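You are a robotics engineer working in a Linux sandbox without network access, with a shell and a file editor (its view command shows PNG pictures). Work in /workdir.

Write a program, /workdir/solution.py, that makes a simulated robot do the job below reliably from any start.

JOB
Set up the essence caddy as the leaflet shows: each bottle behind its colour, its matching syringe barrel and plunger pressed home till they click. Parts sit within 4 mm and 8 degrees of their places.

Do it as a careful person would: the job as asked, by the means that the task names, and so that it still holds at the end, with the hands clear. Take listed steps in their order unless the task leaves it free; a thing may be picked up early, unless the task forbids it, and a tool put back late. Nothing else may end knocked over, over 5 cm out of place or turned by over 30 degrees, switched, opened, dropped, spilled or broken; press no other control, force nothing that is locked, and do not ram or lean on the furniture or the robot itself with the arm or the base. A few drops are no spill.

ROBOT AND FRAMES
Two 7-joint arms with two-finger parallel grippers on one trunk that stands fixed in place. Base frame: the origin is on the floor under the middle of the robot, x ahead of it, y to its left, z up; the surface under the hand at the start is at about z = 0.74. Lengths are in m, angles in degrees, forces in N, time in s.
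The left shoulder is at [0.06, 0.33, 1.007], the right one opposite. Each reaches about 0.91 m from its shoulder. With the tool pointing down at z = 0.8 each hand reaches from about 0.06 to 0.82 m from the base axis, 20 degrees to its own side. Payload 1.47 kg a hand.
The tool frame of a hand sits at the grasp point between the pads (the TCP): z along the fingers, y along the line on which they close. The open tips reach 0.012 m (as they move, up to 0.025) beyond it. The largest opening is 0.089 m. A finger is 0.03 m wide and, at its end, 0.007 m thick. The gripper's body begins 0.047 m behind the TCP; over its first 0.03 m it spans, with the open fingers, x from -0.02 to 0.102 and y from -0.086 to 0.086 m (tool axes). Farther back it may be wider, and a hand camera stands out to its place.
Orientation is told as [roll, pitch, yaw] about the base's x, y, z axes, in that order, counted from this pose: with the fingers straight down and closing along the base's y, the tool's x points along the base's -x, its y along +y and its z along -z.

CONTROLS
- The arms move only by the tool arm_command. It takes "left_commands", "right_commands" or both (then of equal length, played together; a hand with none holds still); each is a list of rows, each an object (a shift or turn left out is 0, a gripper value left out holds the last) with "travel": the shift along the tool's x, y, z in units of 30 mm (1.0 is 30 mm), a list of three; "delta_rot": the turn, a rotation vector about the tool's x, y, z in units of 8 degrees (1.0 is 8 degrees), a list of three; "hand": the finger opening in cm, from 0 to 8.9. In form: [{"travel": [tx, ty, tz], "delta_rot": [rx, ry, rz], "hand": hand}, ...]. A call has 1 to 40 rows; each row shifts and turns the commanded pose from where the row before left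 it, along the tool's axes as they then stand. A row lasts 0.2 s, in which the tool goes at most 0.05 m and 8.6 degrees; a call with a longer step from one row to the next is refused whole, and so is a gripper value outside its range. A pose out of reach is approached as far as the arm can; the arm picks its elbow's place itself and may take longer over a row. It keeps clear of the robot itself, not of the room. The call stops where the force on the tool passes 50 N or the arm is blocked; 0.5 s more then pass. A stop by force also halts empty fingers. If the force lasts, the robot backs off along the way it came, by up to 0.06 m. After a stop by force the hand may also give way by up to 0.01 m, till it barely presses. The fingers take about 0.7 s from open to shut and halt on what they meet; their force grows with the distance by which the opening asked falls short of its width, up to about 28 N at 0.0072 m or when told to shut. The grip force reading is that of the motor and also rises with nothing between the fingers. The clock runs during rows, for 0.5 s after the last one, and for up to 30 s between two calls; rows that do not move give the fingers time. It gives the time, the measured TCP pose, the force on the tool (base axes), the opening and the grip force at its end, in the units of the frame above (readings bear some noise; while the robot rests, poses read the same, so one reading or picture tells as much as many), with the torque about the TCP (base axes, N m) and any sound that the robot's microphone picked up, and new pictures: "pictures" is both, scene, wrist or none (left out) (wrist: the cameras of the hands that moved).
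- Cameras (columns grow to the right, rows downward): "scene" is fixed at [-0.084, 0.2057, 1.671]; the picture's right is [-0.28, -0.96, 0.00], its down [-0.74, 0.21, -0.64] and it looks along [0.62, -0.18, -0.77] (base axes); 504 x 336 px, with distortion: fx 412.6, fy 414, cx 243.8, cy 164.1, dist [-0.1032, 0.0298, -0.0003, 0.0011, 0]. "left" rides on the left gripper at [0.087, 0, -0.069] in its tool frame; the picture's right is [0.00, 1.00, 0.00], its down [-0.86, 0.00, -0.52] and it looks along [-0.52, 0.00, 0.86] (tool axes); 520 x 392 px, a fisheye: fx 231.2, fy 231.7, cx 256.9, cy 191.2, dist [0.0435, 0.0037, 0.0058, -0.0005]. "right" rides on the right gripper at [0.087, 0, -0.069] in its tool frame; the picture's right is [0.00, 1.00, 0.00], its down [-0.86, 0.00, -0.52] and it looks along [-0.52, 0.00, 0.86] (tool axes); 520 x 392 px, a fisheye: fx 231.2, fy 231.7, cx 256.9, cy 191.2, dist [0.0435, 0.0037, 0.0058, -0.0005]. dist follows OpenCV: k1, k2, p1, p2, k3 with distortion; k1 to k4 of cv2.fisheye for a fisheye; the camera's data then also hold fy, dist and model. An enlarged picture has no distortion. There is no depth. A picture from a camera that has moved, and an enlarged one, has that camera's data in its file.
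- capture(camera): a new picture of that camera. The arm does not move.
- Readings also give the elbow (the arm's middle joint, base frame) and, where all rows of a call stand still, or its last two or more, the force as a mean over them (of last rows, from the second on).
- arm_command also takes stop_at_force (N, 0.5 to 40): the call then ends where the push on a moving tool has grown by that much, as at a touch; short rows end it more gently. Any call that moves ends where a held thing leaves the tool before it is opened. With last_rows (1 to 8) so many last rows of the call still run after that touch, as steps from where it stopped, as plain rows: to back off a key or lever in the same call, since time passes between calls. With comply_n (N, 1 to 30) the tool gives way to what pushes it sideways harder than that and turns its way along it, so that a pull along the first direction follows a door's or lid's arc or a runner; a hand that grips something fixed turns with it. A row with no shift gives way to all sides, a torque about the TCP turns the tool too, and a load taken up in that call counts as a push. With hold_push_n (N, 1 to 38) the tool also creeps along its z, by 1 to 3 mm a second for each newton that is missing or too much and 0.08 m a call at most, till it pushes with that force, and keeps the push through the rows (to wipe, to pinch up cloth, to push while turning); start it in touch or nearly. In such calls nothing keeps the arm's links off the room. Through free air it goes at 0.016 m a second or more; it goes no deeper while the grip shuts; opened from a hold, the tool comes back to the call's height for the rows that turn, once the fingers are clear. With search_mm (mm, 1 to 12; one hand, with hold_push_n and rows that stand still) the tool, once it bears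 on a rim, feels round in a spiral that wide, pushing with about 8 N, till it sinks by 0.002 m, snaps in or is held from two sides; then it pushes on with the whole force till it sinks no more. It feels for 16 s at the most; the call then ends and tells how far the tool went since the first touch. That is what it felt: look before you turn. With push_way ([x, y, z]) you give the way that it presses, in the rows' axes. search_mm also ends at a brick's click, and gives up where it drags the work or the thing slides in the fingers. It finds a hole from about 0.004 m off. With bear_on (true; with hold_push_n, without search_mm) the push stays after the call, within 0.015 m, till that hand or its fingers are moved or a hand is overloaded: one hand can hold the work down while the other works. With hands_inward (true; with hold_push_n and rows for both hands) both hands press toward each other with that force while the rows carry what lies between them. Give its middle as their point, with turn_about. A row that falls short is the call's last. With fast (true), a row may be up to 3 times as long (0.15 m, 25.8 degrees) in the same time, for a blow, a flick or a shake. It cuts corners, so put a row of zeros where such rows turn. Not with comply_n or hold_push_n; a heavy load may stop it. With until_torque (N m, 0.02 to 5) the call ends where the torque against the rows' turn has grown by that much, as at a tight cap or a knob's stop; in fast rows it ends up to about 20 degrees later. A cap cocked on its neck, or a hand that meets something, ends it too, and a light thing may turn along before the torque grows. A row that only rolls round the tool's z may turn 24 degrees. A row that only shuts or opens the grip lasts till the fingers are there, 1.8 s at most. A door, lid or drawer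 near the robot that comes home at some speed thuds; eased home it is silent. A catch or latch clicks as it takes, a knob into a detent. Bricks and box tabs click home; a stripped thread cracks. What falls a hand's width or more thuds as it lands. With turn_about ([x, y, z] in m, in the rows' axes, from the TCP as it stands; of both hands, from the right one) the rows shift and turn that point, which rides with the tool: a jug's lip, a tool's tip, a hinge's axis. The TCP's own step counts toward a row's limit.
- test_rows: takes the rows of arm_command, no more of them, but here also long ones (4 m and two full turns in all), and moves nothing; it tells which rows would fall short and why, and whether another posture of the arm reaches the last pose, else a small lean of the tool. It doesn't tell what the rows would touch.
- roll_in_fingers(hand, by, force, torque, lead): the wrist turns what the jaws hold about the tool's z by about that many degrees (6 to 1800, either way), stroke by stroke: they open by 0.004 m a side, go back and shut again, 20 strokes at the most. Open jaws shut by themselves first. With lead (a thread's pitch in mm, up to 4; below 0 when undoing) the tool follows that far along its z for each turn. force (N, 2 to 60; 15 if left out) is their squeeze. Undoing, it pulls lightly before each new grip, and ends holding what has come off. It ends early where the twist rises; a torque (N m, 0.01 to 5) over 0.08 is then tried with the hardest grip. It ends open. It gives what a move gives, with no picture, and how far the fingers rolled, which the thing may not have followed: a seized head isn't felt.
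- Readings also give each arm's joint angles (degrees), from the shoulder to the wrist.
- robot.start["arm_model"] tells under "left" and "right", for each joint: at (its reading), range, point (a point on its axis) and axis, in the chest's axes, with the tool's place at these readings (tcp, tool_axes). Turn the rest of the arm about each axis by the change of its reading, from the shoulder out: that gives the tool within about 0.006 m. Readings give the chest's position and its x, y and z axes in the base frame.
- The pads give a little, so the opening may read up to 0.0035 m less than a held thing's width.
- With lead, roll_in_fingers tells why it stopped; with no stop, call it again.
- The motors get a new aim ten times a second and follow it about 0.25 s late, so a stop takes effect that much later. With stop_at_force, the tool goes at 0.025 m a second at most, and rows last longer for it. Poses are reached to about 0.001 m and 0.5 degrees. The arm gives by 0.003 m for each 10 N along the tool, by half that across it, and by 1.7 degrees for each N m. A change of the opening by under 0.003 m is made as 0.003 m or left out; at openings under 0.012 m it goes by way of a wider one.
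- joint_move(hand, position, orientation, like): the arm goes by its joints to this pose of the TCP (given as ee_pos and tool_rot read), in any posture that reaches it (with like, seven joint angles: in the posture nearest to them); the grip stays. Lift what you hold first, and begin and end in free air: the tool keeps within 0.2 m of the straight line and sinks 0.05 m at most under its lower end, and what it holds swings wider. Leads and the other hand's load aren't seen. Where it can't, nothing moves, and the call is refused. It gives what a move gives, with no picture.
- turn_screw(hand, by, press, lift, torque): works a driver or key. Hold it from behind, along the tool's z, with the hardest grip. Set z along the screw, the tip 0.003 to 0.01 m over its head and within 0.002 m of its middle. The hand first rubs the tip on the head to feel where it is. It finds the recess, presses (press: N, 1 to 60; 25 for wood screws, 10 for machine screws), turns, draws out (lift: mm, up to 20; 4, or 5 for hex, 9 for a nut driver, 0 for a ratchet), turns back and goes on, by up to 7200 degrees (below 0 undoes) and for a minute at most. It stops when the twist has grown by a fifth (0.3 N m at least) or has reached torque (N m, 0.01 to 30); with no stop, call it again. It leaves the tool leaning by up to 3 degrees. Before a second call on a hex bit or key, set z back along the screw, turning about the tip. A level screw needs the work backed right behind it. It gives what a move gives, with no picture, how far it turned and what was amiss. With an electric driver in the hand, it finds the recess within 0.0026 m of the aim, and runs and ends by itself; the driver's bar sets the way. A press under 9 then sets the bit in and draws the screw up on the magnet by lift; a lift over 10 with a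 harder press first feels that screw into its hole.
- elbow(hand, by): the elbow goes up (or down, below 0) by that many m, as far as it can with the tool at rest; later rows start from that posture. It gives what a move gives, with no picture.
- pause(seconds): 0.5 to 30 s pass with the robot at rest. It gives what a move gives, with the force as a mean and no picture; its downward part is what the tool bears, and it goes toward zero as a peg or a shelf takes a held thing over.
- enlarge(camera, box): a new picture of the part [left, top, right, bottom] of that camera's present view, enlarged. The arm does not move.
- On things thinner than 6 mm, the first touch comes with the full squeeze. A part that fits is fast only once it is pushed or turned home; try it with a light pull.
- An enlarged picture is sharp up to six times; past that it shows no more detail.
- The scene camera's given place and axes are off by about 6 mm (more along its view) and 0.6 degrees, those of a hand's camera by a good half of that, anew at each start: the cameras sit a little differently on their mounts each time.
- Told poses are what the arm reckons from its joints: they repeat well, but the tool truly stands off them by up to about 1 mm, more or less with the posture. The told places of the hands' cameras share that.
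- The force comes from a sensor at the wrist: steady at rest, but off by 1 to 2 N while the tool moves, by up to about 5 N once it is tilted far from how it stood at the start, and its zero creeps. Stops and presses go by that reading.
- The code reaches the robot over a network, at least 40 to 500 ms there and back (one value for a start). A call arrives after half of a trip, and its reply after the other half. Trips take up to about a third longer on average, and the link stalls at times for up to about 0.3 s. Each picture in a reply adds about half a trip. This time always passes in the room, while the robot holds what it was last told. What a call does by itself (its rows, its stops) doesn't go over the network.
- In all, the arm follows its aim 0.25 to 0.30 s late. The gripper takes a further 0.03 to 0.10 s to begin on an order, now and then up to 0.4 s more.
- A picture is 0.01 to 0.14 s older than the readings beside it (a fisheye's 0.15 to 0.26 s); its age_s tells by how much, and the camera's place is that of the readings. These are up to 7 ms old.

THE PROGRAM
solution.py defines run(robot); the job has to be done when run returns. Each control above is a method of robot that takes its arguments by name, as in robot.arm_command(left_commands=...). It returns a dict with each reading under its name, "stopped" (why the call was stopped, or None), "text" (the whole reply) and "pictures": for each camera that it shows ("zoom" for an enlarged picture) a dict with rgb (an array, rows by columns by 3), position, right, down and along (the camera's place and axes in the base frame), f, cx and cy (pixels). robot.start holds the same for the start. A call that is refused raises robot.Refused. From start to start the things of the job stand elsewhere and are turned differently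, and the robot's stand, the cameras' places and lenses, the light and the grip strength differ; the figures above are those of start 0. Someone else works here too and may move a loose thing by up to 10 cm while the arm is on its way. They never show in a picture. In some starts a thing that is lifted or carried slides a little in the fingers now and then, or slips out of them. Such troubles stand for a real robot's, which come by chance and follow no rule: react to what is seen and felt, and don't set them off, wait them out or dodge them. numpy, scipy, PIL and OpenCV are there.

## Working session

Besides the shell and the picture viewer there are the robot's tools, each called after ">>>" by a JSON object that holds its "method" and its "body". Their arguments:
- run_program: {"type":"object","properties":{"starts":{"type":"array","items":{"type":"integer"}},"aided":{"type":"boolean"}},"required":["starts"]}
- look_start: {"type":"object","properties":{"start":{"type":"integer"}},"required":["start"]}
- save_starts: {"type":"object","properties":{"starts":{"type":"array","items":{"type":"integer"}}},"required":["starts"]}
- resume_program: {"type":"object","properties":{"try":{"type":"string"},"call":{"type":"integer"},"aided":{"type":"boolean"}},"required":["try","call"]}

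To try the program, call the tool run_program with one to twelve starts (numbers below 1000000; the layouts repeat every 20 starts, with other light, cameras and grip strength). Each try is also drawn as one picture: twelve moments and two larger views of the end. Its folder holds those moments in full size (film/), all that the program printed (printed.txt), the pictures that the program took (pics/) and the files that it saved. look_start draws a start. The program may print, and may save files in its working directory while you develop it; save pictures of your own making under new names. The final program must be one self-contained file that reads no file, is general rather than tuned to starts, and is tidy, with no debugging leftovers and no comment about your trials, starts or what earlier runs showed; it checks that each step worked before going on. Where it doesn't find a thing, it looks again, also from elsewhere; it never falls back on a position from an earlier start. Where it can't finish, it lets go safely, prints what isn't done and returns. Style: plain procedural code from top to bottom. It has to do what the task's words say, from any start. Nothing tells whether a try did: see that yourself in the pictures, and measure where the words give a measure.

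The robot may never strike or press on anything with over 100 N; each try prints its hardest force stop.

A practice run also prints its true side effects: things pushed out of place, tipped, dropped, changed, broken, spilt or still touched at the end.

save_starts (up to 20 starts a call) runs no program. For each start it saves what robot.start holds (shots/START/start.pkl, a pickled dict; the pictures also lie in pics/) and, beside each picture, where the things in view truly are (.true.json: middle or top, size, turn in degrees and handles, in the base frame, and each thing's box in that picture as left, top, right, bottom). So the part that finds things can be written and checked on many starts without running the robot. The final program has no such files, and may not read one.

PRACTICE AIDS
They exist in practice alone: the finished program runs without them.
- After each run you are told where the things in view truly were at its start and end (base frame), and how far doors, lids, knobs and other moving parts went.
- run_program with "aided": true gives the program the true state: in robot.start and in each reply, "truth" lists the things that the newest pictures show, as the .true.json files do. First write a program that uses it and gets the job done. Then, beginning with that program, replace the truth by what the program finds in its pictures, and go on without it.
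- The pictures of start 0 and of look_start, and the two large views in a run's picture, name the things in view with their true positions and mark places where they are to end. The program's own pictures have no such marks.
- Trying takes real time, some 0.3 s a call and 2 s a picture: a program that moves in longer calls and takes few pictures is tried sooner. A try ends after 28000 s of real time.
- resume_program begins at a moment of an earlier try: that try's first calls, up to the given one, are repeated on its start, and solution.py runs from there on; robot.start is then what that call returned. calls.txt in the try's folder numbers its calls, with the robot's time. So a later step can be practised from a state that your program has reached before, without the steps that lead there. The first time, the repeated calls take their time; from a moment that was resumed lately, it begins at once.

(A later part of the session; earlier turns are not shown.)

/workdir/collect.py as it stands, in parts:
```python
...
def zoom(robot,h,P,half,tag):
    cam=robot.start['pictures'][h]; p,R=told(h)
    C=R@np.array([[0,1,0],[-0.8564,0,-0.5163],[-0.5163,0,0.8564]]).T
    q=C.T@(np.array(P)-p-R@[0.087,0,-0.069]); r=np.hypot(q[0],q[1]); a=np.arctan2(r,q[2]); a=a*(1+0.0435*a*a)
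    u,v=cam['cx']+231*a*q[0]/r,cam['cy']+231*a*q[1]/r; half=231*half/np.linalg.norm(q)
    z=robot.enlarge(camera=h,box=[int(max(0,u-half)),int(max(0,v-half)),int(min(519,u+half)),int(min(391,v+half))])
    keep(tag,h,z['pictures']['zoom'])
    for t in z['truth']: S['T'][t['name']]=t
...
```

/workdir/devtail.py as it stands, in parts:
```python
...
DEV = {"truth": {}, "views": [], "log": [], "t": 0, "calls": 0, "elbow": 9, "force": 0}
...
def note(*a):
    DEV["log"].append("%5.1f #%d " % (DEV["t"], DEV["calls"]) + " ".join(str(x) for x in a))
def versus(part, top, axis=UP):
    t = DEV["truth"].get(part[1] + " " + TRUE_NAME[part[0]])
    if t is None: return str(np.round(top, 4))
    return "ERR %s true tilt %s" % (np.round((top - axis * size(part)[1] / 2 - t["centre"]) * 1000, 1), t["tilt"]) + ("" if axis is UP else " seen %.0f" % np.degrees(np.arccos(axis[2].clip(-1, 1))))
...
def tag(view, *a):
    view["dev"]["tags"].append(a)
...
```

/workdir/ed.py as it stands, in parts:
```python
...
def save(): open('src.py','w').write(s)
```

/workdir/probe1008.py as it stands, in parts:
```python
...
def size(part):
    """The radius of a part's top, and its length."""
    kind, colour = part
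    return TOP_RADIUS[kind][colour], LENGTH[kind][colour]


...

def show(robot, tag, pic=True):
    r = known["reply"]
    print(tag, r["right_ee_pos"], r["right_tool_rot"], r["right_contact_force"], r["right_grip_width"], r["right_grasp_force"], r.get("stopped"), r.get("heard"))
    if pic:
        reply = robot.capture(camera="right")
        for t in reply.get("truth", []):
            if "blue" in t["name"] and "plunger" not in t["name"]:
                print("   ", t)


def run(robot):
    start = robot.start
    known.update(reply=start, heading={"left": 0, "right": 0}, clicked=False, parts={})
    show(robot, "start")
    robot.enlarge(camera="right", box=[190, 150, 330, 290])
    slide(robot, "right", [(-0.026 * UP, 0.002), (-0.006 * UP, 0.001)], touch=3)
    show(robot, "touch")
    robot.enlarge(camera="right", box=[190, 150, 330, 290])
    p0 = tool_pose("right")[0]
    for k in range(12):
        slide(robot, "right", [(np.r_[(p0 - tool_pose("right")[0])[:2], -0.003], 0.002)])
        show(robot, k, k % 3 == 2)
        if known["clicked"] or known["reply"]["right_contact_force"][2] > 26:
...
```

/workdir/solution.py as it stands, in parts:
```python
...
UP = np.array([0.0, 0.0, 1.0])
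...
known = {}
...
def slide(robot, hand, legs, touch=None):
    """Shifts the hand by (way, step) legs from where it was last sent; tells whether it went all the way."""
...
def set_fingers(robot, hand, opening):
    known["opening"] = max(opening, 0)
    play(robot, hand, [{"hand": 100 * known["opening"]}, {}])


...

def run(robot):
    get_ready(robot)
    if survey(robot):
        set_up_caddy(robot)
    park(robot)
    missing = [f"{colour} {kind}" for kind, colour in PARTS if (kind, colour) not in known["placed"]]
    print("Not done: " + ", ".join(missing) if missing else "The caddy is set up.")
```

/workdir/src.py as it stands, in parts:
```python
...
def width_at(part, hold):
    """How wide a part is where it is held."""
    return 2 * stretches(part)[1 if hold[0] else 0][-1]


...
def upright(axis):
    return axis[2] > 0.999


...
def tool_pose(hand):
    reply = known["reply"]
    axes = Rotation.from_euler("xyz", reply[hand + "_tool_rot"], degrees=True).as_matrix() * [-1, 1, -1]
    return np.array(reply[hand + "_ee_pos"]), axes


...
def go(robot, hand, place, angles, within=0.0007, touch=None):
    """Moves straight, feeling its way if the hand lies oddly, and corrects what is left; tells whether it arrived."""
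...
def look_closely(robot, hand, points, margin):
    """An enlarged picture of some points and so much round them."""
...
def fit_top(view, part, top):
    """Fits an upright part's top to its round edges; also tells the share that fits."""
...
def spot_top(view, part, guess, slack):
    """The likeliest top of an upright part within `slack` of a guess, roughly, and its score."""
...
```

>>> {"method": "resume_program", "body": {"try": "033_start1008", "call": 270, "aided": true}}

```text
start 1008: the program ran to its end; ended at 427 s after 22 calls; force stops 0; side effects: none; picture: runs/038_start1008/film.png
truly, at the start (base frame, m): marble essence caddy middle [0.549, 0.05, 0.755], turned -83.0 degrees; red essence bottle middle [0.527, 0.296, 0.784], turned -63.0 degrees; blue essence bottle middle [0.527, 0.216, 0.784], turned -101.0 degrees; orange essence bottle middle [0.517, 0.391, 0.784], turned -59.0 degrees; red syringe barrel middle [0.496, -0.169, 0.782], turned -100.0 degrees; red syringe plunger middle [0.548, -0.178, 0.785], turned -100.0 degrees; blue syringe barrel middle [0.489, -0.214, 0.79], turned -100.0 degrees; blue syringe plunger middle [0.555, -0.132, 0.793], turned -100.0 degrees; orange syringe barrel middle [0.504, -0.124, 0.796], turned -100.0 degrees; orange syringe plunger middle [0.54, -0.223, 0.799], turned -100.0 degrees; syringe block middle [0.522, -0.173, 0.76], turned -100.0 degrees; essence caddy leaflet middle [0.743, 0.071, 0.873], turned -92.0 degrees; scrap tray middle [0.495, 0.53, 0.752], turned -90.0 degrees; white spray pump middle [0.605, 0.58, 0.802], turned -90.0 degrees; pump block middle [0.605, 0.58, 0.786], turned -90.0 degrees
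truly, at the end (base frame, m): marble essence caddy middle [0.549, 0.05, 0.755], turned -83.0 degrees; red essence bottle middle [0.552, 0.124, 0.792], turned -61.0 degrees; blue essence bottle middle [0.56, 0.051, 0.792], turned -83.0 degrees; orange essence bottle middle [0.567, -0.021, 0.792], turned -131.0 degrees; red syringe barrel middle [0.496, -0.17, 0.782], turned -99.0 degrees; red syringe plunger middle [0.547, -0.178, 0.785], turned -99.0 degrees; blue syringe barrel middle [0.545, 0.036, 0.874], turned -15.0 degrees; blue syringe plunger middle [0.555, -0.133, 0.793], turned -99.0 degrees; orange syringe barrel middle [0.567, -0.02, 0.876], turned -44.0 degrees; orange syringe plunger middle [0.54, -0.224, 0.799], turned -99.0 degrees; essence caddy leaflet middle [0.743, 0.071, 0.873], turned -92.0 degrees; syringe block middle [0.522, -0.174, 0.76], turned -99.0 degrees; scrap tray middle [0.495, 0.53, 0.752], turned -90.0 degrees; white spray pump middle [0.605, 0.58, 0.802], turned -90.0 degrees
barrel', 'centre': [0.562, 0.051, 0.88], 'size': [0.027, 0.026, 0.088], 'yaw': -29.0, 'tilt': 5, 'foot_top_z': [0.835, 0.925]}
0 [0.5571, 0.0507, 0.9273] [0.0, 15.2, -120.0] [-0.5, 0.0, 3.7] 0.0264 25.6 None None
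1 [0.5582, 0.0523, 0.9273] [0.1, 15.4, -119.9] [-1.2, 0.1, 7.3] 0.0264 26.3 None None
2 [0.5578, 0.052, 0.9273] [0.2, 15.7, -119.8] [-0.9, 0.5, 11.0] 0.0264 26.7 None None
    {'name': 'blue essence bottle', 'centre': [0.56, 0.052, 0.792], 'size': [0.045, 0.045, 0.088], 'yaw': -84.0, 'tilt': 0, 'foot_top_z': [0.748, 0.836]}
    {'name': 'blue syringe barrel', 'centre': [0.561, 0.051, 0.88], 'size': [0.027, 0.026, 0.088], 'yaw': -29.0, 'tilt': 6, 'foot_top_z': [0.834, 0.925]}
3 [0.5574, 0.0522, 0.9271] [0.3, 15.9, -119.8] [-1.4, 0.8, 14.4] 0.0264 25.5 None None
4 [0.5575, 0.0518, 0.927] [0.3, 16.2, -119.7] [-1.7, 1.4, 16.6] 0.0264 26.2 None None
5 [0.5577, 0.0519, 0.9245] [0.3, 16.2, -119.7] [-2.0, 1.4, 17.3] 0.0264 26.2 None None
    {'name': 'blue essence bottle', 'centre': [0.561, 0.052, 0.792], 'size': [0.045, 0.045, 0.088], 'yaw': -83.0, 'tilt': 0, 'foot_top_z': [0.748, 0.836]}
    {'name': 'blue syringe barrel', 'centre': [0.562, 0.05, 0.88], 'size': [0.027, 0.026, 0.088], 'yaw': -29.0, 'tilt': 6, 'foot_top_z': [0.834, 0.925]}
6 [0.5573, 0.0511, 0.9208] [0.3, 16.1, -119.7] [-1.5, 1.6, 17.0] 0.0264 25.4 None None
7 [0.5575, 0.0508, 0.9179] [0.3, 16.1, -119.7] [-1.6, 1.5, 17.1] 0.0264 25.7 None None
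8 [0.5583, 0.0504, 0.9146] [0.3, 16.2, -119.7] [-1.2, 1.6, 16.7] 0.0268 26.2 None None
    {'name': 'blue essence bottle', 'centre': [0.561, 0.051, 0.792], 'size': [0.045, 0.045, 0.088], 'yaw': -83.0, 'tilt': 0, 'foot_top_z': [0.748, 0.836]}
    {'name': 'blue syringe barrel', 'centre': [0.562, 0.05, 0.88], 'size': [0.027, 0.026, 0.088], 'yaw': -28.0, 'tilt': 6, 'foot_top_z': [0.834, 0.925]}
9 [0.5606, 0.0484, 0.9099] [0.8, 16.1, -119.9] [1.5, -0.6, 15.7] 0.0284 24.1 None None
10 [0.5573, 0.051, 0.9085] [1.0, 16.0, -119.7] [1.4, -0.9, 16.9] 0.0284 24.6 None None
11 [0.5535, 0.0497, 0.8913] [0.2, 15.2, -119.9] [-0.4, -0.2, -0.4] 0.0164 0.3 stopped in row 3 (right hand): the held thing left the tool; the commanded pose is now the measured one None
    {'name': 'blue essence bottle', 'centre': [0.56, 0.051, 0.792], 'size': [0.045, 0.045, 0.088], 'yaw': -83.0, 'tilt': 0, 'foot_top_z': [0.748, 0.836]}
    {'name': 'blue syringe barrel', 'centre': [0.55, 0.045, 0.879], 'size': [0.027, 0.026, 0.088], 'yaw': -13.0, 'tilt': 15, 'foot_top_z': [0.832, 0.926]}
```

```bash
cd /workdir; cp solution.py probe1008.py; cp final_v4.py solution.py; ls runs | tail -2; ls runs/038_start1008/pics | tail -30
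```

```text
037_start1021
038_start1008
312_right.json
312_right.png
313_zoom.json
313_zoom.png
315_right.json
315_right.png
316_zoom.json
316_zoom.png
321_right.json
321_right.png
325_right.json
325_right.png
329_right.json
329_right.png
333_right.json
333_right.png
334_zoom.json
334_zoom.png
```

```bash
cd /workdir; head -8 runs/038_start1008/printed.txt; python3 - <<'E'
from PIL import Image
d='runs/038_start1008/pics/'
fs=['runs/033_start1008/pics/302_zoom.png',d+'312_right.png',d+'313_zoom.png',d+'316_zoom.png']
W=Image.new('RGB',(1000,1000))
for i,f in enumerate(fs):
    im=Image.open(f).convert('RGB'); im=im.resize((500,int(500*im.size[1]/im.size[0])))
    W.paste(im,(i%2*500,i//2*500))
W.save('/tmp/p.png')
E
```

```text
start [0.557, 0.0505, 0.9476] [-0.1, 15.1, -120.0] [-0.6, -0.4, -0.6] 0.0264 26.3 None None
    {'name': 'blue essence bottle', 'centre': [0.56, 0.052, 0.792], 'size': [0.045, 0.045, 0.088], 'yaw': -84.0, 'tilt': 0, 'foot_top_z': [0.748, 0.836]}
    {'name': 'blue syringe barrel', 'centre': [0.561, 0.051, 0.9], 'size': [0.027, 0.026, 0.088], 'yaw': -29.0, 'tilt': 5, 'foot_top_z': [0.855, 0.945]}
touch [0.5576, 0.0511, 0.9273] [-0.1, 15.0, -120.0] [-0.3, -0.3, 0.0] 0.0264 25.4 stopped in row 14 (right hand): the force on the tool changed by as much as was asked; the commanded pose now lies on the row's line, as far along as the tool got None
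    {'name': 'blue essence bottle', 'centre': [0.56, 0.052, 0.792], 'size': [0.045, 0.045, 0.088], 'yaw': -84.0, 'tilt': 0, 'foot_top_z': [0.748, 0.836]}
    {'name': 'blue syringe barrel', 'centre': [0.562, 0.051, 0.88], 'size': [0.027, 0.026, 0.088], 'yaw': -29.0, 'tilt': 5, 'foot_top_z': [0.835, 0.925]}
0 [0.5571, 0.0507, 0.9273] [0.0, 15.2, -120.0] [-0.5, 0.0, 3.7] 0.0264 25.6 None None
1 [0.5582, 0.0523, 0.9273] [0.1, 15.4, -119.9] [-1.2, 0.1, 7.3] 0.0264 26.3 None None
```

View /tmp/p.png

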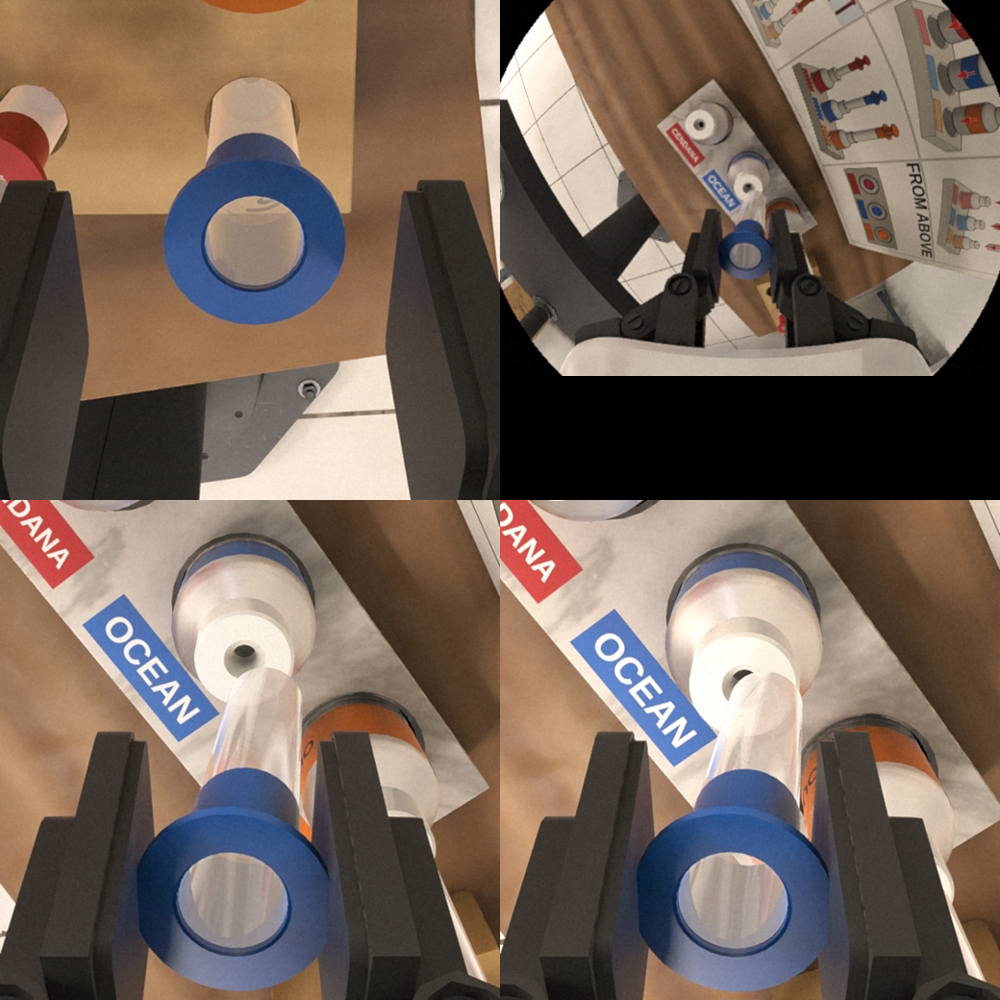

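```bash
cd /workdir; python3 - <<'E'
s=open('final_v4.py').read()
i=s.index('def run(robot):')
s=s[:i]+'''def show(robot, tag, pic=True):
    r = known["reply"]
    print(tag, r["right_ee_pos"], r["right_tool_rot"], r["right_contact_force"], r["right_grip_width"], r["right_grasp_force"], r.get("stopped"), r.get("heard"))
    if pic:
        reply = robot.capture(camera="right")
        for t in reply.get("truth", []):
            if t["name"] in ("blue syringe barrel", "syringe block"):
                print("   ", t["name"], t["centre"], t["yaw"], t["tilt"])


def run(robot):
    start = robot.start
    known.update(reply=start, heading={"left": 0, "right": 0}, clicked=False, parts={})
    show(robot, "start")
    robot.enlarge(camera="right", box=[190, 180, 330, 320])
    set_fingers(robot, "right", 0.018)
    show(robot, "shut")
    robot.enlarge(camera="right", box=[190, 180, 330, 320])
    slide(robot, "right", [(0.045 * UP, 0.008)])
    show(robot, "lifted")
    robot.enlarge(camera="right", box=[190, 180, 330, 320])
'''
open('solution.py','w').write(s)
E
```

```text
(no output)
```

>>> {"method": "resume_program", "body": {"try": "033_start1008", "call": 263, "aided": true}}

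```text
start 1008: the program ran to its end; ended at 402 s after 8 calls; force stops 0; side effects: essence barrel blue is still touched; picture: runs/039_start1008/film.png
truly, at the start (base frame, m): marble essence caddy middle [0.549, 0.05, 0.755], turned -83.0 degrees; red essence bottle middle [0.527, 0.296, 0.784], turned -63.0 degrees; blue essence bottle middle [0.527, 0.216, 0.784], turned -101.0 degrees; orange essence bottle middle [0.517, 0.391, 0.784], turned -59.0 degrees; red syringe barrel middle [0.496, -0.169, 0.782], turned -100.0 degrees; red syringe plunger middle [0.548, -0.178, 0.785], turned -100.0 degrees; blue syringe barrel middle [0.489, -0.214, 0.79], turned -100.0 degrees; blue syringe plunger middle [0.555, -0.132, 0.793], turned -100.0 degrees; orange syringe barrel middle [0.504, -0.124, 0.796], turned -100.0 degrees; orange syringe plunger middle [0.54, -0.223, 0.799], turned -100.0 degrees; syringe block middle [0.522, -0.173, 0.76], turned -100.0 degrees; essence caddy leaflet middle [0.743, 0.071, 0.873], turned -92.0 degrees; scrap tray middle [0.495, 0.53, 0.752], turned -90.0 degrees; white spray pump middle [0.605, 0.58, 0.802], turned -90.0 degrees; pump block middle [0.605, 0.58, 0.786], turned -90.0 degrees
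truly, at the end (base frame, m): marble essence caddy middle [0.549, 0.05, 0.755], turned -83.0 degrees; red essence bottle middle [0.552, 0.124, 0.792], turned -61.0 degrees; blue essence bottle middle [0.56, 0.052, 0.792], turned -84.0 degrees; orange essence bottle middle [0.567, -0.02, 0.792], turned -131.0 degrees; red syringe barrel middle [0.496, -0.17, 0.782], turned -99.0 degrees; red syringe plunger middle [0.547, -0.178, 0.785], turned -99.0 degrees; blue syringe barrel middle [0.489, -0.214, 0.835], turned -100.0 degrees; blue syringe plunger middle [0.555, -0.133, 0.793], turned -99.0 degrees; orange syringe barrel middle [0.567, -0.02, 0.876], turned -44.0 degrees; orange syringe plunger middle [0.54, -0.224, 0.799], turned -99.0 degrees; syringe block middle [0.522, -0.174, 0.76], turned -99.0 degrees; essence caddy leaflet middle [0.743, 0.071, 0.873], turned -92.0 degrees; scrap tray middle [0.495, 0.53, 0.752], turned -90.0 degrees; white spray pump middle [0.605, 0.58, 0.802], turned -90.0 degrees
start [0.487, -0.2116, 0.838] [-0.2, 15.0, 169.9] [-0.4, -0.2, -0.7] 0.0413 0.0 None None
    blue syringe barrel [0.489, -0.214, 0.79] -100.0 0
    syringe block [0.522, -0.173, 0.76] -100.0 0
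shut [0.487, -0.2114, 0.838] [-0.2, 15.0, 169.9] [-0.4, -0.1, -0.6] 0.0264 26.5 None None
    blue syringe barrel [0.489, -0.214, 0.79] -100.0 3
    syringe block [0.522, -0.173, 0.76] -100.0 0
lifted [0.4876, -0.2111, 0.883] [0.1, 15.2, 170.0] [-0.4, -0.1, -0.7] 0.0264 26.0 None None
    blue syringe barrel [0.489, -0.214, 0.835] -100.0 3
    syringe block [0.522, -0.174, 0.76] -99.0 0
```

```bash
cd /workdir; cp solution.py probe1008b.py; cp final_v4.py solution.py; python3 - <<'E'
from PIL import Image
import glob
fs=sorted(glob.glob('runs/039_start1008/pics/*zoom.png'))
W=Image.new('RGB',(1500,500))
for i,f in enumerate(fs[-3:]):
    W.paste(Image.open(f).convert('RGB').resize((500,500)),(i*500,0))
W.save('/tmp/p.png')
E
```

```text
(no output)
```

View /tmp/p.png

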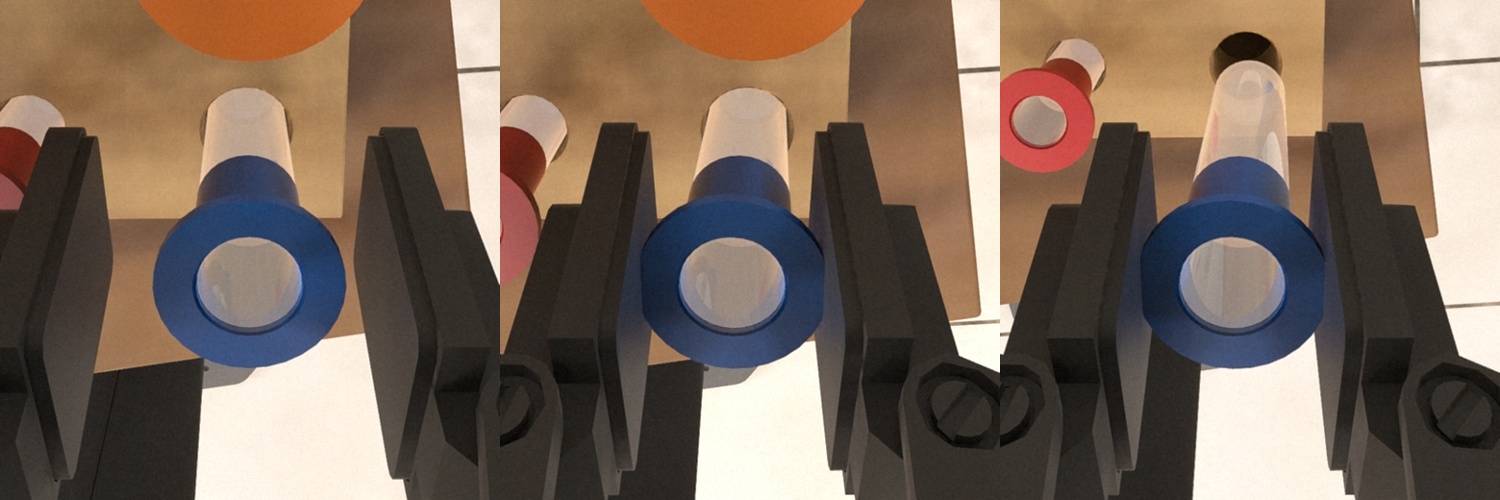

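```bash
cd /workdir; cat build.sh; grep -n "DEV" src.py | head -60; python3 - <<'E'
import glob,os
for d in sorted(glob.glob('runs/033_start*')+glob.glob('runs/037_start*')):
    names=[l.split()[-1] for l in open(d+'/calls.txt')]
    jm=[i for i,n in enumerate(names) if n=='joint_move'][1::2]
    out=[]
    for a,b in list(zip(jm,jm[1:]))[-7:]:
        s=''.join({'arm_command':'a','enlarge':'Z','capture':'C','joint_move':'j'}[n] for n in names[a+1:b+1])
        p=s.split('Z')
        out.append('%s%d'%('C' if 'C' in s else ('b' if len(p)>4 else ''),len(p[-1])))
    print(d[-4:],out)
E
```

```text
#!/bin/bash
# build.sh dev|final
cd /workdir
if [ "$1" = final ]; then grep -v '# DEV$' src.py > solution.py; else cat src.py devtail.py > solution.py; fi
python3 -c "import ast;ast.parse(open('solution.py').read())" && wc -l solution.py
253:        note("parking", hand, known["reply"][hand + "_joint angles"])  # DEV
258:            note("parked", hand_angles(hand), known["reply"][hand + "_joint angles"])  # DEV
405:    note("plan", part, "cost %.1f" % min(options)[0], np.round(hold, 3), np.round(take_angles), np.round(put_angles))  # DEV
436:    keep(view, hand, picture)  # DEV
548:        note("spot", part, "%.2f" % score.max(), versus(part, found[-1]))  # DEV
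639:    note("spot caddy %.2f" % best, caddy)  # DEV
704:    note("caddy", len(views), "share %.2f" % share, versus_caddy(values), np.round(values[3:] * 1000, 1))  # DEV
742:    note("spot top", part, "score %.2f" % score.max(), versus(part, grid[np.unravel_index(score.argmax(), score.shape)]))  # DEV
743:    tag(view, "top", part, guess)  # DEV
758:    note("top", part, "share %.2f" % share, versus(part, top))  # DEV
777:    note("  slid %.4f score %.2f" % (slid, score.max()), versus(part, top - slid * axis, axis))  # DEV
866:        note("fallen?", part, "%.2f" % score, versus(part, top, axis))  # DEV
874:            tag(closer[-1], "fallen", part, place, ruled_out)  # DEV
876:        note("fallen", part, "%.2f" % score, versus(part, top, axis), "settled", versus(part, *settle(part, top, axis)))  # DEV
936:        note("grip", part, known["reply"][hand + "_grip_width"], known["reply"][hand + "_grasp_force"], known["reply"][hand + "_joint angles"])  # DEV
960:    note("  way", corners is not None and np.round(corners, 3).tolist())  # DEV
991:        note("  ease %.4f" % foot_of(hand, part, grip)[2], push_on(hand, idle))  # DEV
993:    note("  set down %.4f" % foot_of(hand, part, grip)[2], known["reply"][hand + "_contact_force"])  # DEV
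1006:        note("  press", np.round((tool_pose(hand)[0] - start) * 1000, 1), np.round(sent * 1000, 1), known["reply"][hand + "_contact_force"], known["reply"].get("heard"))  # DEV
1020:        note("  trial", probe, peek(robot, hand, part, grip))  # DEV
1075:    note("  clicked", clicked, "top off by %.4f" % (tool_pose(hand)[0][2] - place[2] + top[2] + 0.002 - home_top(part)[2]))  # DEV
1125:    note("FAILED", part, "holds", holds(hand, part), known["reply"][hand + "_grip_width"], "foot", foot_of(hand, part, grip), "from", origin)  # DEV
1177:    robot = watch(robot)  # DEV
1001 ['b5', '22', '19', '24', '25', '26', '26']
1002 ['b5', '22', '20', '28', '31', '27', '25']
1003 ['b5', '21', '20', '23', '25', '25', '25']
1004 ['b5', '21', '22', '24', '26', '28', '24']
1005 ['b5', '21', '22', '20', '24', '25', '24']
1006 ['b5', '22', '22', '24', '26', '26', '24']
1007 ['b5', '25', '21', '20', '26', '26', '25']
1008 ['28', '47', 'C21', '26', '27', '26', '26']
1009 ['b5', '20', '20', '26', '24', '25', '26']
1010 ['b5', '21', '25', '23', '28', '25', '25']
1011 ['b5', '22', '20', '23', '28', '27', '27']
1012 ['b5', '28', '23', '29', '27', '27', '31']
1013 ['b5', '24', '25', '24', '25', '28', '28']
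1014 ['b5', '24', '24', '24', '25', '26', '25']
1015 ['b5', '22', '22', '25', '24', '24', '28']
1016 ['b5', '22', '22', '24', '29', '25', '27']
1017 ['C5', '21', '21', '22', '24', '27', '24']
1018 ['b5', '22', '22', '23', '28', '31', '25']
1019 ['b5', '21', '22', '22', '24', '28', '23']
1020 ['22', '23', '23', '25', '10', 'C27', '29']
1021 ['b5', '21', '20', '22', '24', '25', '28']
```

```bash
cd /workdir; cat devtail.py; sed -n 912,942p src.py; cmp src.py src_v4.py && echo src_is_v4
```

```text
# ---------------------------------------------------------------- development only
import pickle, time, traceback
np.set_printoptions(precision=4, suppress=True, linewidth=200)
DEV = {"truth": {}, "views": [], "log": [], "t": 0, "calls": 0, "elbow": 9, "force": 0}
TRUE_NAME = {"bottle": "essence bottle", "barrel": "syringe barrel", "plunger": "syringe plunger"}
def note(*a):
    DEV["log"].append("%5.1f #%d " % (DEV["t"], DEV["calls"]) + " ".join(str(x) for x in a))
def versus(part, top, axis=UP):
    t = DEV["truth"].get(part[1] + " " + TRUE_NAME[part[0]])
    if t is None: return str(np.round(top, 4))
    return "ERR %s true tilt %s" % (np.round((top - axis * size(part)[1] / 2 - t["centre"]) * 1000, 1), t["tilt"]) + ("" if axis is UP else " seen %.0f" % np.degrees(np.arccos(axis[2].clip(-1, 1))))
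def peek(robot, hand, part, grip):
    if not DEV["truth"]: return ""
    place, axes = tool_pose(hand)
    top, axis = place + axes @ grip[0], axes @ grip[1]
    if DEV.get("peeked") != id(grip):
        DEV["peeked"] = id(grip); DEV["grip"] = grip
        tag(look_closely(robot, hand, [top, top - size(part)[1] * axis], 0.025), "held", part, top, axis)
        return "held %s %s %s" % (part, versus(part, top, axis), known["reply"][hand + "_joint angles"])
    return ""
def versus_caddy(v):
    t = DEV["truth"].get("marble essence caddy")
    if t is None: return str(v[:3])
    return "ERR %s %.1f" % (np.round((v[:2] - t["centre"][:2]) * 1000, 1), (np.degrees(v[2]) - t["yaw"] + 180) % 360 - 180)
def keep(view, hand, picture):
    view["dev"] = dict(hand=hand, pic={k: v for k, v in picture.items() if k != "rgb"}, png=cv2.imencode(".png", picture["rgb"])[1], tool=view["tool"], mount=known["mount"][hand].copy(), white=known["white"][hand].copy(), truth=dict(DEV["truth"]), call=DEV["calls"], tags=[])
    DEV["views"].append(view["dev"])
def tag(view, *a):
    view["dev"]["tags"].append(a)
class Watch:
    def __init__(s, robot):
        s.robot = robot; s.start = robot.start; s.Refused = robot.Refused; s.see(robot.start)
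    def see(s, r):
        for t in r.get("truth") or []:
            old = DEV["truth"].get(t["name"])
            if old and "centre" in t and "syringe p" not in t["name"] and "barrel" not in t["name"] and abs(old["centre"][2] - t["centre"][2]) < 0.002 and np.linalg.norm(np.subtract(old["centre"], t["centre"])) > 0.015 and t["foot_top_z"][0] < 0.745:
                note("TRUTH MOVED", t["name"], old["centre"], t["centre"])
            DEV["truth"][t["name"]] = t
    def __getattr__(s, name):
        def call(**k):
            r = getattr(s.robot, name)(**k)
            DEV["calls"] += 1; DEV["t"] = r.get("time", DEV["t"]); s.see(r)
            for h in SIDE:
                if h + "_elbow" in r: DEV["elbow"] = min(DEV["elbow"], r[h + "_elbow"][2])
            if r.get("stopped") or r.get("heard"): note("    !", (r.get("stopped") or "").split(";")[0], r.get("heard"))
            if r.get("heard") and "thud" in r["heard"] or r.get("stopped") and "as was asked" not in r["stopped"]:
                note("TROUBLE", r["stopped"], r.get("heard"), [(r[h + "_ee_pos"], r[h + "_grip_width"], r[h + "_contact_force"]) for h in SIDE])
                if DEV.get("halt", 0):
                    for c in ("left", "right", "scene"): s.see(s.robot.capture(camera=c))
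                    s.robot.pause(seconds=2); s.see(s.robot.capture(camera="scene"))
                    raise RuntimeError("trouble")
            return r
        return call
def watch(robot): return Watch(robot)
real_go = go
def go(robot, hand, place, angles, within=0.0007, touch=None):
    ok = real_go(robot, hand, place, angles, within, touch)
    if not ok: note("GO FAILED", hand, np.round(place, 3), np.round(angles), "off", np.round((tool_pose(hand)[0] - place) * 1000, 1), np.round(hand_angles(hand)), known["reply"][hand + "_joint angles"])
    return ok
real_run = run
def run(robot):
    t0 = time.time()
    try:
        real_run(robot)
    except Exception:
        note(traceback.format_exc()); print(traceback.format_exc()[-600:])
    note("END calls", DEV["calls"], "pictures", len(DEV["views"]), "lowest elbow", DEV["elbow"], "real %.0f" % (time.time() - t0))
    open("log.txt", "w").write("\n".join(DEV["log"]) + "\n")
    pickle.dump(DEV["views"], open("views.pkl", "wb"))
    """Opens the fingers and lifts them clear."""
    set_fingers(robot, hand, girth(part) + 0.014)
    slide(robot, hand, [((max(grip[0] @ grip[1], 0) + 0.049) * UP, 0.012)])


def take(robot, part, hold, angles):
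    """Grips a part; gives the grip, which is its top and its axis in the tool frame, or None if that fails."""
    hand, axes = HAND_FOR[part[0]], tool_axes(angles)
    top, axis = known["parts"][part]
    if upright(axis):
        arrived = travel(robot, hand, under_camera(top, axes, safe_level(top, top, 0.03)), angles)
        top = measure_top(robot, hand, part, top) if arrived else None
        if top is None:
            return None
    set_fingers(robot, hand, opening_for(part, hold))
    place, above = grip_place(top, axis, hold, axes), (hold[0] + 0.034) * unit(UP - axes[2, 1] * axes[:, 1])
    if not (travel(robot, hand, place + above, angles) and go(robot, hand, place + above, angles)):
        return None
    if upright(axis) and top[2] - size(part)[1] < TABLE + 0.01 and not shows_at(robot, hand, part, top, 0.2):
        return None
    if not (slide(robot, hand, [(-above, 0.003)], touch=4) and go(robot, hand, place, angles, 0.001)):
        slide(robot, hand, [(0.002 * unit(above), 0.002)])
    if np.linalg.norm(tool_pose(hand)[0] - place) < 0.005:
        set_fingers(robot, hand, width_at(part, hold) - 0.009)
        note("grip", part, known["reply"][hand + "_grip_width"], known["reply"][hand + "_grasp_force"], known["reply"][hand + "_joint angles"])  # DEV
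        if holds(hand, part):
            here, axes = tool_pose(hand)
            return np.array([top - here, axis]) @ axes
        set_fingers(robot, hand, opening_for(part, hold))
    slide(robot, hand, [(above, 0.012)])
    return None
src_is_v4
```

```bash
cd /workdir; python3 - <<'E'
s=open('src.py').read()
s=s.replace('''def take(robot, part, hold, angles):
''','''def centre_on(robot, hand, part, top, angles):
    """Evens out the open fingers round a flange, which tips if one meets it first; gives where its top is."""
    view = look_closely(robot, hand, [top], 0.03)
    seen, share = fit_top(view, part, spot_top(view, part, top, 0.005)[0])
    here, axes = tool_pose(hand)
    across = axes[:, 1]
    tag(view, "centre", part, top)  # DEV
    note("centre", part, "share %.2f" % share, "hand off %.1f" % (1000 * (top - here) @ across), "seen off %.1f" % (1000 * (seen - here) @ across), "tilt", angles[2])  # DEV
    if share > 0.3:
        top = top + ((seen - top) @ across) * across
    go(robot, hand, here + ((top - here) @ across) * across, angles, 0.0005)
    note("centred %.1f" % (1000 * (top - tool_pose(hand)[0]) @ across))  # DEV
    return top


def take(robot, part, hold, angles):
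''')
s=s.replace('''    if np.linalg.norm(tool_pose(hand)[0] - place) < 0.005:
        set_fingers(robot, hand, width_at(part, hold) - 0.009)
''','''    if np.linalg.norm(tool_pose(hand)[0] - place) < 0.005:
        if upright(axis) and hold[0] == 0:
            top = centre_on(robot, hand, part, top, angles)
        set_fingers(robot, hand, width_at(part, hold) - 0.009)
        if upright(axis) and hold[0] == 0: after_shut(robot, hand, part, top)  # DEV
''')
open('src.py','w').write(s)
d=open('devtail.py').read()
if 'def after_shut' not in d:
    d=d.replace('def versus_caddy','''def after_shut(robot, hand, part, top):
    view = look_closely(robot, hand, [top], 0.03)
    seen, share = fit_top(view, part, spot_top(view, part, top, 0.005)[0])
    here, axes = tool_pose(hand)
    tag(view, "shut", part, top)
    note("shut", part, "share %.2f" % share, "bias %.1f" % (1000 * (seen - here) @ axes[:, 1]), versus(part, top))
def versus_caddy''')
    open('devtail.py','w').write(d)
E
./build.sh dev
```

```text
1278 solution.py
```

>>> {"method": "run_program", "body": {"starts": [1008,122,123,125,133,138], "aided": true}}

```text
start 1008: the program ran to its end; ended at 699 s after 481 calls; force stops 0; side effects: none; picture: runs/040_start1008/film.png
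truly, at the start (base frame, m): marble essence caddy middle [0.549, 0.05, 0.755], turned -83.0 degrees; red essence bottle middle [0.527, 0.296, 0.784], turned -63.0 degrees; blue essence bottle middle [0.527, 0.216, 0.784], turned -101.0 degrees; orange essence bottle middle [0.517, 0.391, 0.784], turned -59.0 degrees; red syringe barrel middle [0.496, -0.169, 0.782], turned -100.0 degrees; red syringe plunger middle [0.548, -0.178, 0.785], turned -100.0 degrees; blue syringe barrel middle [0.489, -0.214, 0.79], turned -100.0 degrees; blue syringe plunger middle [0.555, -0.132, 0.793], turned -100.0 degrees; orange syringe barrel middle [0.504, -0.124, 0.796], turned -100.0 degrees; orange syringe plunger middle [0.54, -0.223, 0.799], turned -100.0 degrees; syringe block middle [0.522, -0.173, 0.76], turned -100.0 degrees; essence caddy leaflet middle [0.743, 0.071, 0.873], turned -92.0 degrees; scrap tray middle [0.495, 0.53, 0.752], turned -90.0 degrees; white spray pump middle [0.605, 0.58, 0.802], turned -90.0 degrees; pump block middle [0.605, 0.58, 0.786], turned -90.0 degrees
truly, at the end (base frame, m): marble essence caddy middle [0.549, 0.05, 0.755], turned -83.0 degrees; red essence bottle middle [0.552, 0.124, 0.792], turned -60.0 degrees; blue essence bottle middle [0.559, 0.052, 0.792], turned -120.0 degrees; orange essence bottle middle [0.568, -0.021, 0.792], turned -131.0 degrees; red syringe barrel middle [0.552, 0.123, 0.862], turned -59.0 degrees; red syringe plunger middle [0.552, 0.123, 0.878], turned -87.0 degrees; blue syringe barrel middle [0.559, 0.052, 0.87], turned -30.0 degrees; blue syringe plunger middle [0.559, 0.052, 0.886], turned -97.0 degrees; orange syringe barrel middle [0.568, -0.021, 0.876], turned -30.0 degrees; orange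 syringe plunger middle [0.568, -0.021, 0.892], turned -93.0 degrees; scrap tray middle [0.495, 0.53, 0.752], turned -90.0 degrees; white spray pump middle [0.605, 0.58, 0.802], turned -90.0 degrees
The caddy is set up.

start 122: the program ran to its end; ended at 678 s after 448 calls; force stops 0; side effects: none; picture: runs/040_start122/film.png
truly, at the start (base frame, m): marble essence caddy middle [0.364, 0.038, 0.755], turned -84.0 degrees; red essence bottle middle [0.307, 0.219, 0.784], turned 157.0 degrees; blue essence bottle middle [0.383, 0.204, 0.784], turned 70.0 degrees; orange essence bottle middle [0.443, 0.398, 0.784], turned 90.0 degrees; red syringe barrel middle [0.345, -0.185, 0.782], turned -88.0 degrees; red syringe plunger middle [0.397, -0.183, 0.785], turned -88.0 degrees; blue syringe barrel middle [0.347, -0.231, 0.79], turned -88.0 degrees; blue syringe plunger middle [0.395, -0.137, 0.793], turned -88.0 degrees; orange syringe barrel middle [0.343, -0.139, 0.796], turned -88.0 degrees; orange syringe plunger middle [0.399, -0.229, 0.799], turned -88.0 degrees; essence caddy leaflet middle [0.561, 0.06, 0.873], turned -90.0 degrees; light switch rocker middle [0.685, 0.1, 1.193], turned to 7.0 degrees (shut -7.0, open 7.0); syringe block middle [0.371, -0.184, 0.76], turned -88.0 degrees
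truly, at the end (base frame, m): marble essence caddy middle [0.364, 0.038, 0.755], turned -84.0 degrees; red essence bottle middle [0.368, 0.109, 0.792], turned -174.0 degrees; blue essence bottle middle [0.375, 0.038, 0.792], turned 71.0 degrees; orange essence bottle middle [0.383, -0.034, 0.792], turned 7.0 degrees; red syringe barrel middle [0.368, 0.109, 0.862], turned -9.0 degrees; red syringe plunger middle [0.368, 0.109, 0.878], turned -28.0 degrees; blue syringe barrel middle [0.375, 0.038, 0.87], turned 3.0 degrees; blue syringe plunger middle [0.375, 0.038, 0.886], turned -96.0 degrees; orange syringe barrel middle [0.383, -0.034, 0.876], turned -19.0 degrees; orange syringe plunger middle [0.383, -0.034, 0.892], turned -120.0 degrees; scrap tray middle [0.295, 0.53, 0.752], turned -90.0 degrees; pump block middle [0.405, 0.58, 0.786], turned -90.0 degrees; perfume flacon middle [0.39, 0.72, 0.787], turned -90.0 degrees
truly, parts that move: light switch rocker turns from -7 (shut) to 7 (open) degrees: 7 at the start, 7 to 7 on the way, 7 at the end
The caddy is set up.

start 123: the program ran to its end; ended at 834 s after 439 calls; force stops 0; side effects: none; picture: runs/040_start123/film.png
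truly, at the start (base frame, m): marble essence caddy middle [0.389, 0.107, 0.755], turned -117.0 degrees; red essence bottle middle [0.326, 0.293, 0.784], turned -80.0 degrees; blue essence bottle middle [0.398, 0.292, 0.784], turned -106.0 degrees; orange essence bottle middle [0.465, 0.396, 0.784], turned 117.0 degrees; red syringe barrel middle [0.31, -0.112, 0.782], turned -82.0 degrees; red syringe plunger middle [0.362, -0.105, 0.785], turned -82.0 degrees; blue syringe barrel middle [0.316, -0.158, 0.79], turned -82.0 degrees; blue syringe plunger middle [0.356, -0.06, 0.793], turned -82.0 degrees; orange syringe barrel middle [0.304, -0.066, 0.796], turned -82.0 degrees; orange syringe plunger middle [0.368, -0.151, 0.799], turned -82.0 degrees; syringe block middle [0.336, -0.109, 0.76], turned -82.0 degrees; essence caddy leaflet middle [0.612, 0.089, 0.873], turned -89.0 degrees
truly, at the end (base frame, m): marble essence caddy middle [0.389, 0.107, 0.755], turned -117.0 degrees; red essence bottle middle [0.432, 0.165, 0.792], turned -100.0 degrees; blue essence bottle middle [0.398, 0.102, 0.792], turned -176.0 degrees; orange essence bottle middle [0.365, 0.038, 0.792], turned 76.0 degrees; red syringe barrel middle [0.432, 0.165, 0.862], turned -23.0 degrees; red syringe plunger middle [0.432, 0.165, 0.878], turned -80.0 degrees; blue syringe barrel middle [0.398, 0.102, 0.87], turned -2.0 degrees; blue syringe plunger middle [0.398, 0.102, 0.886], turned -35.0 degrees; orange syringe barrel middle [0.365, 0.038, 0.876], turned -22.0 degrees; orange syringe plunger middle [0.365, 0.038, 0.892], turned -8.0 degrees; white spray pump middle [0.455, 0.63, 0.802], turned -90.0 degrees; scrap tray middle [0.345, 0.58, 0.752], turned -90.0 degrees; pump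 block middle [0.455, 0.63, 0.786], turned -90.0 degrees
The caddy is set up.

start 125: the program ran to its end; ended at 663 s after 430 calls; force stops 0; side effects: none; picture: runs/040_start125/film.png
truly, at the start (base frame, m): marble essence caddy middle [0.462, 0.045, 0.755], turned -98.0 degrees; red essence bottle middle [0.394, 0.256, 0.784], turned -72.0 degrees; blue essence bottle middle [0.465, 0.226, 0.784], turned -75.0 degrees; orange essence bottle middle [0.436, 0.35, 0.784], turned 53.0 degrees; red syringe barrel middle [0.415, -0.161, 0.782], turned -86.0 degrees; red syringe plunger middle [0.467, -0.157, 0.785], turned -86.0 degrees; blue syringe barrel middle [0.418, -0.207, 0.79], turned -86.0 degrees; blue syringe plunger middle [0.463, -0.111, 0.793], turned -86.0 degrees; orange syringe barrel middle [0.412, -0.115, 0.796], turned -86.0 degrees; orange syringe plunger middle [0.47, -0.203, 0.799], turned -86.0 degrees; syringe block middle [0.441, -0.159, 0.76], turned -86.0 degrees; essence caddy leaflet middle [0.645, 0.017, 0.873], turned -88.0 degrees; light switch rocker middle [0.785, 0.1, 1.193], turned to 7.0 degrees (shut -7.0, open 7.0)
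truly, at the end (base frame, m): marble essence caddy middle [0.462, 0.045, 0.755], turned -98.0 degrees; red essence bottle middle [0.483, 0.114, 0.792], turned -111.0 degrees; blue essence bottle middle [0.474, 0.043, 0.792], turned -125.0 degrees; orange essence bottle middle [0.463, -0.028, 0.792], turned -17.0 degrees; red syringe barrel middle [0.482, 0.114, 0.862], turned -56.0 degrees; red syringe plunger middle [0.482, 0.114, 0.878], turned -49.0 degrees; blue syringe barrel middle [0.474, 0.043, 0.87], turned -46.0 degrees; blue syringe plunger middle [0.474, 0.043, 0.886], turned -88.0 degrees; orange syringe barrel middle [0.463, -0.028, 0.876], turned -16.0 degrees; orange syringe plunger middle [0.463, -0.028, 0.892], turned -86.0 degrees; scrap tray middle [0.395, 0.53, 0.752], turned -90.0 degrees; white spray pump middle [0.505, 0.58, 0.802], turned -90.0 degrees; pump block middle [0.505, 0.58, 0.786], turned -90.0 degrees; perfume flacon middle [0.49, 0.72, 0.787], turned -90.0 degrees
truly, parts that move: light switch rocker turns from -7 (shut) to 7 (open) degrees: 7 at the start, 7 to 7 on the way, 7 at the end
The caddy is set up.

start 133: the program ran to its end; ended at 887 s after 478 calls; force stops 0; side effects: none; picture: runs/040_start133/film.png
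truly, at the start (base frame, m): marble essence caddy middle [0.651, 0.023, 0.755], turned -137.0 degrees; red essence bottle middle [0.744, 0.158, 0.784], turned -103.0 degrees; blue essence bottle middle [0.796, 0.103, 0.784], turned -132.0 degrees; orange essence bottle middle [0.892, 0.231, 0.784], turned -73.0 degrees; red syringe barrel middle [0.477, -0.127, 0.782], turned -161.0 degrees; red syringe plunger middle [0.495, -0.176, 0.785], turned -161.0 degrees; blue syringe barrel middle [0.434, -0.142, 0.79], turned -161.0 degrees; blue syringe plunger middle [0.538, -0.161, 0.793], turned -161.0 degrees; orange syringe barrel middle [0.521, -0.112, 0.796], turned -161.0 degrees; orange syringe plunger middle [0.451, -0.191, 0.799], turned -161.0 degrees; syringe block middle [0.486, -0.151, 0.76], turned -161.0 degrees; essence caddy leaflet middle [0.798, -0.128, 0.873], turned -132.0 degrees
truly, at the end (base frame, m): marble essence caddy middle [0.651, 0.023, 0.755], turned -137.0 degrees; red essence bottle middle [0.712, 0.064, 0.792], turned -82.0 degrees; blue essence bottle middle [0.659, 0.016, 0.792], turned -132.0 degrees; orange essence bottle middle [0.607, -0.034, 0.792], turned -52.0 degrees; red syringe barrel middle [0.712, 0.064, 0.862], turned -79.0 degrees; red syringe plunger middle [0.712, 0.064, 0.878], turned -151.0 degrees; blue syringe barrel middle [0.659, 0.016, 0.87], turned 120.0 degrees; blue syringe plunger middle [0.659, 0.016, 0.886], turned -164.0 degrees; orange syringe barrel middle [0.607, -0.034, 0.876], turned 173.0 degrees; orange syringe plunger middle [0.607, -0.034, 0.892], turned -151.0 degrees
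truly, parts that move: light switch rocker turns from -7 (shut) to 7 (open) degrees: 7 at the start, 7 to 7 on the way, 7 at the end
The caddy is set up.

start 138: the program ran to its end; ended at 798 s after 468 calls; force stops 0; side effects: none; picture: runs/040_start138/film.png
truly, at the start (base frame, m): marble essence caddy middle [0.652, 0.052, 0.755], turned -85.0 degrees; red essence bottle middle [0.629, 0.245, 0.784], turned -125.0 degrees; blue essence bottle middle [0.702, 0.253, 0.784], turned -87.0 degrees; orange essence bottle middle [0.696, 0.336, 0.784], turned 0.0 degrees; red syringe barrel middle [0.628, -0.181, 0.782], turned -91.0 degrees; red syringe plunger middle [0.68, -0.182, 0.785], turned -91.0 degrees; blue syringe barrel middle [0.627, -0.227, 0.79], turned -91.0 degrees; blue syringe plunger middle [0.681, -0.136, 0.793], turned -91.0 degrees; orange syringe barrel middle [0.629, -0.135, 0.796], turned -91.0 degrees; orange syringe plunger middle [0.679, -0.228, 0.799], turned -91.0 degrees; syringe block middle [0.654, -0.181, 0.76], turned -91.0 degrees; scrap tray middle [0.595, 0.53, 0.752], turned -90.0 degrees; essence caddy leaflet middle [0.846, 0.065, 0.873], turned -88.0 degrees; white spray pump middle [0.705, 0.58, 0.802], turned -90.0 degrees
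truly, at the end (base frame, m): marble essence caddy middle [0.652, 0.052, 0.755], turned -85.0 degrees; red essence bottle middle [0.657, 0.125, 0.792], turned -136.0 degrees; blue essence bottle middle [0.664, 0.053, 0.792], turned -87.0 degrees; orange essence bottle middle [0.67, -0.018, 0.792], turned -48.0 degrees; red syringe barrel middle [0.657, 0.125, 0.862], turned -54.0 degrees; red syringe plunger middle [0.657, 0.125, 0.878], turned -53.0 degrees; blue syringe barrel middle [0.664, 0.053, 0.87], turned -41.0 degrees; blue syringe plunger middle [0.664, 0.053, 0.886], turned -90.0 degrees; orange syringe barrel middle [0.67, -0.018, 0.876], turned -32.0 degrees; orange syringe plunger middle [0.67, -0.018, 0.892], turned -84.0 degrees
truly, parts that move: light switch rocker turns from -7 (shut) to 7 (open) degrees: 7 at the start, 7 to 7 on the way, 7 at the end
The caddy is set up.
```

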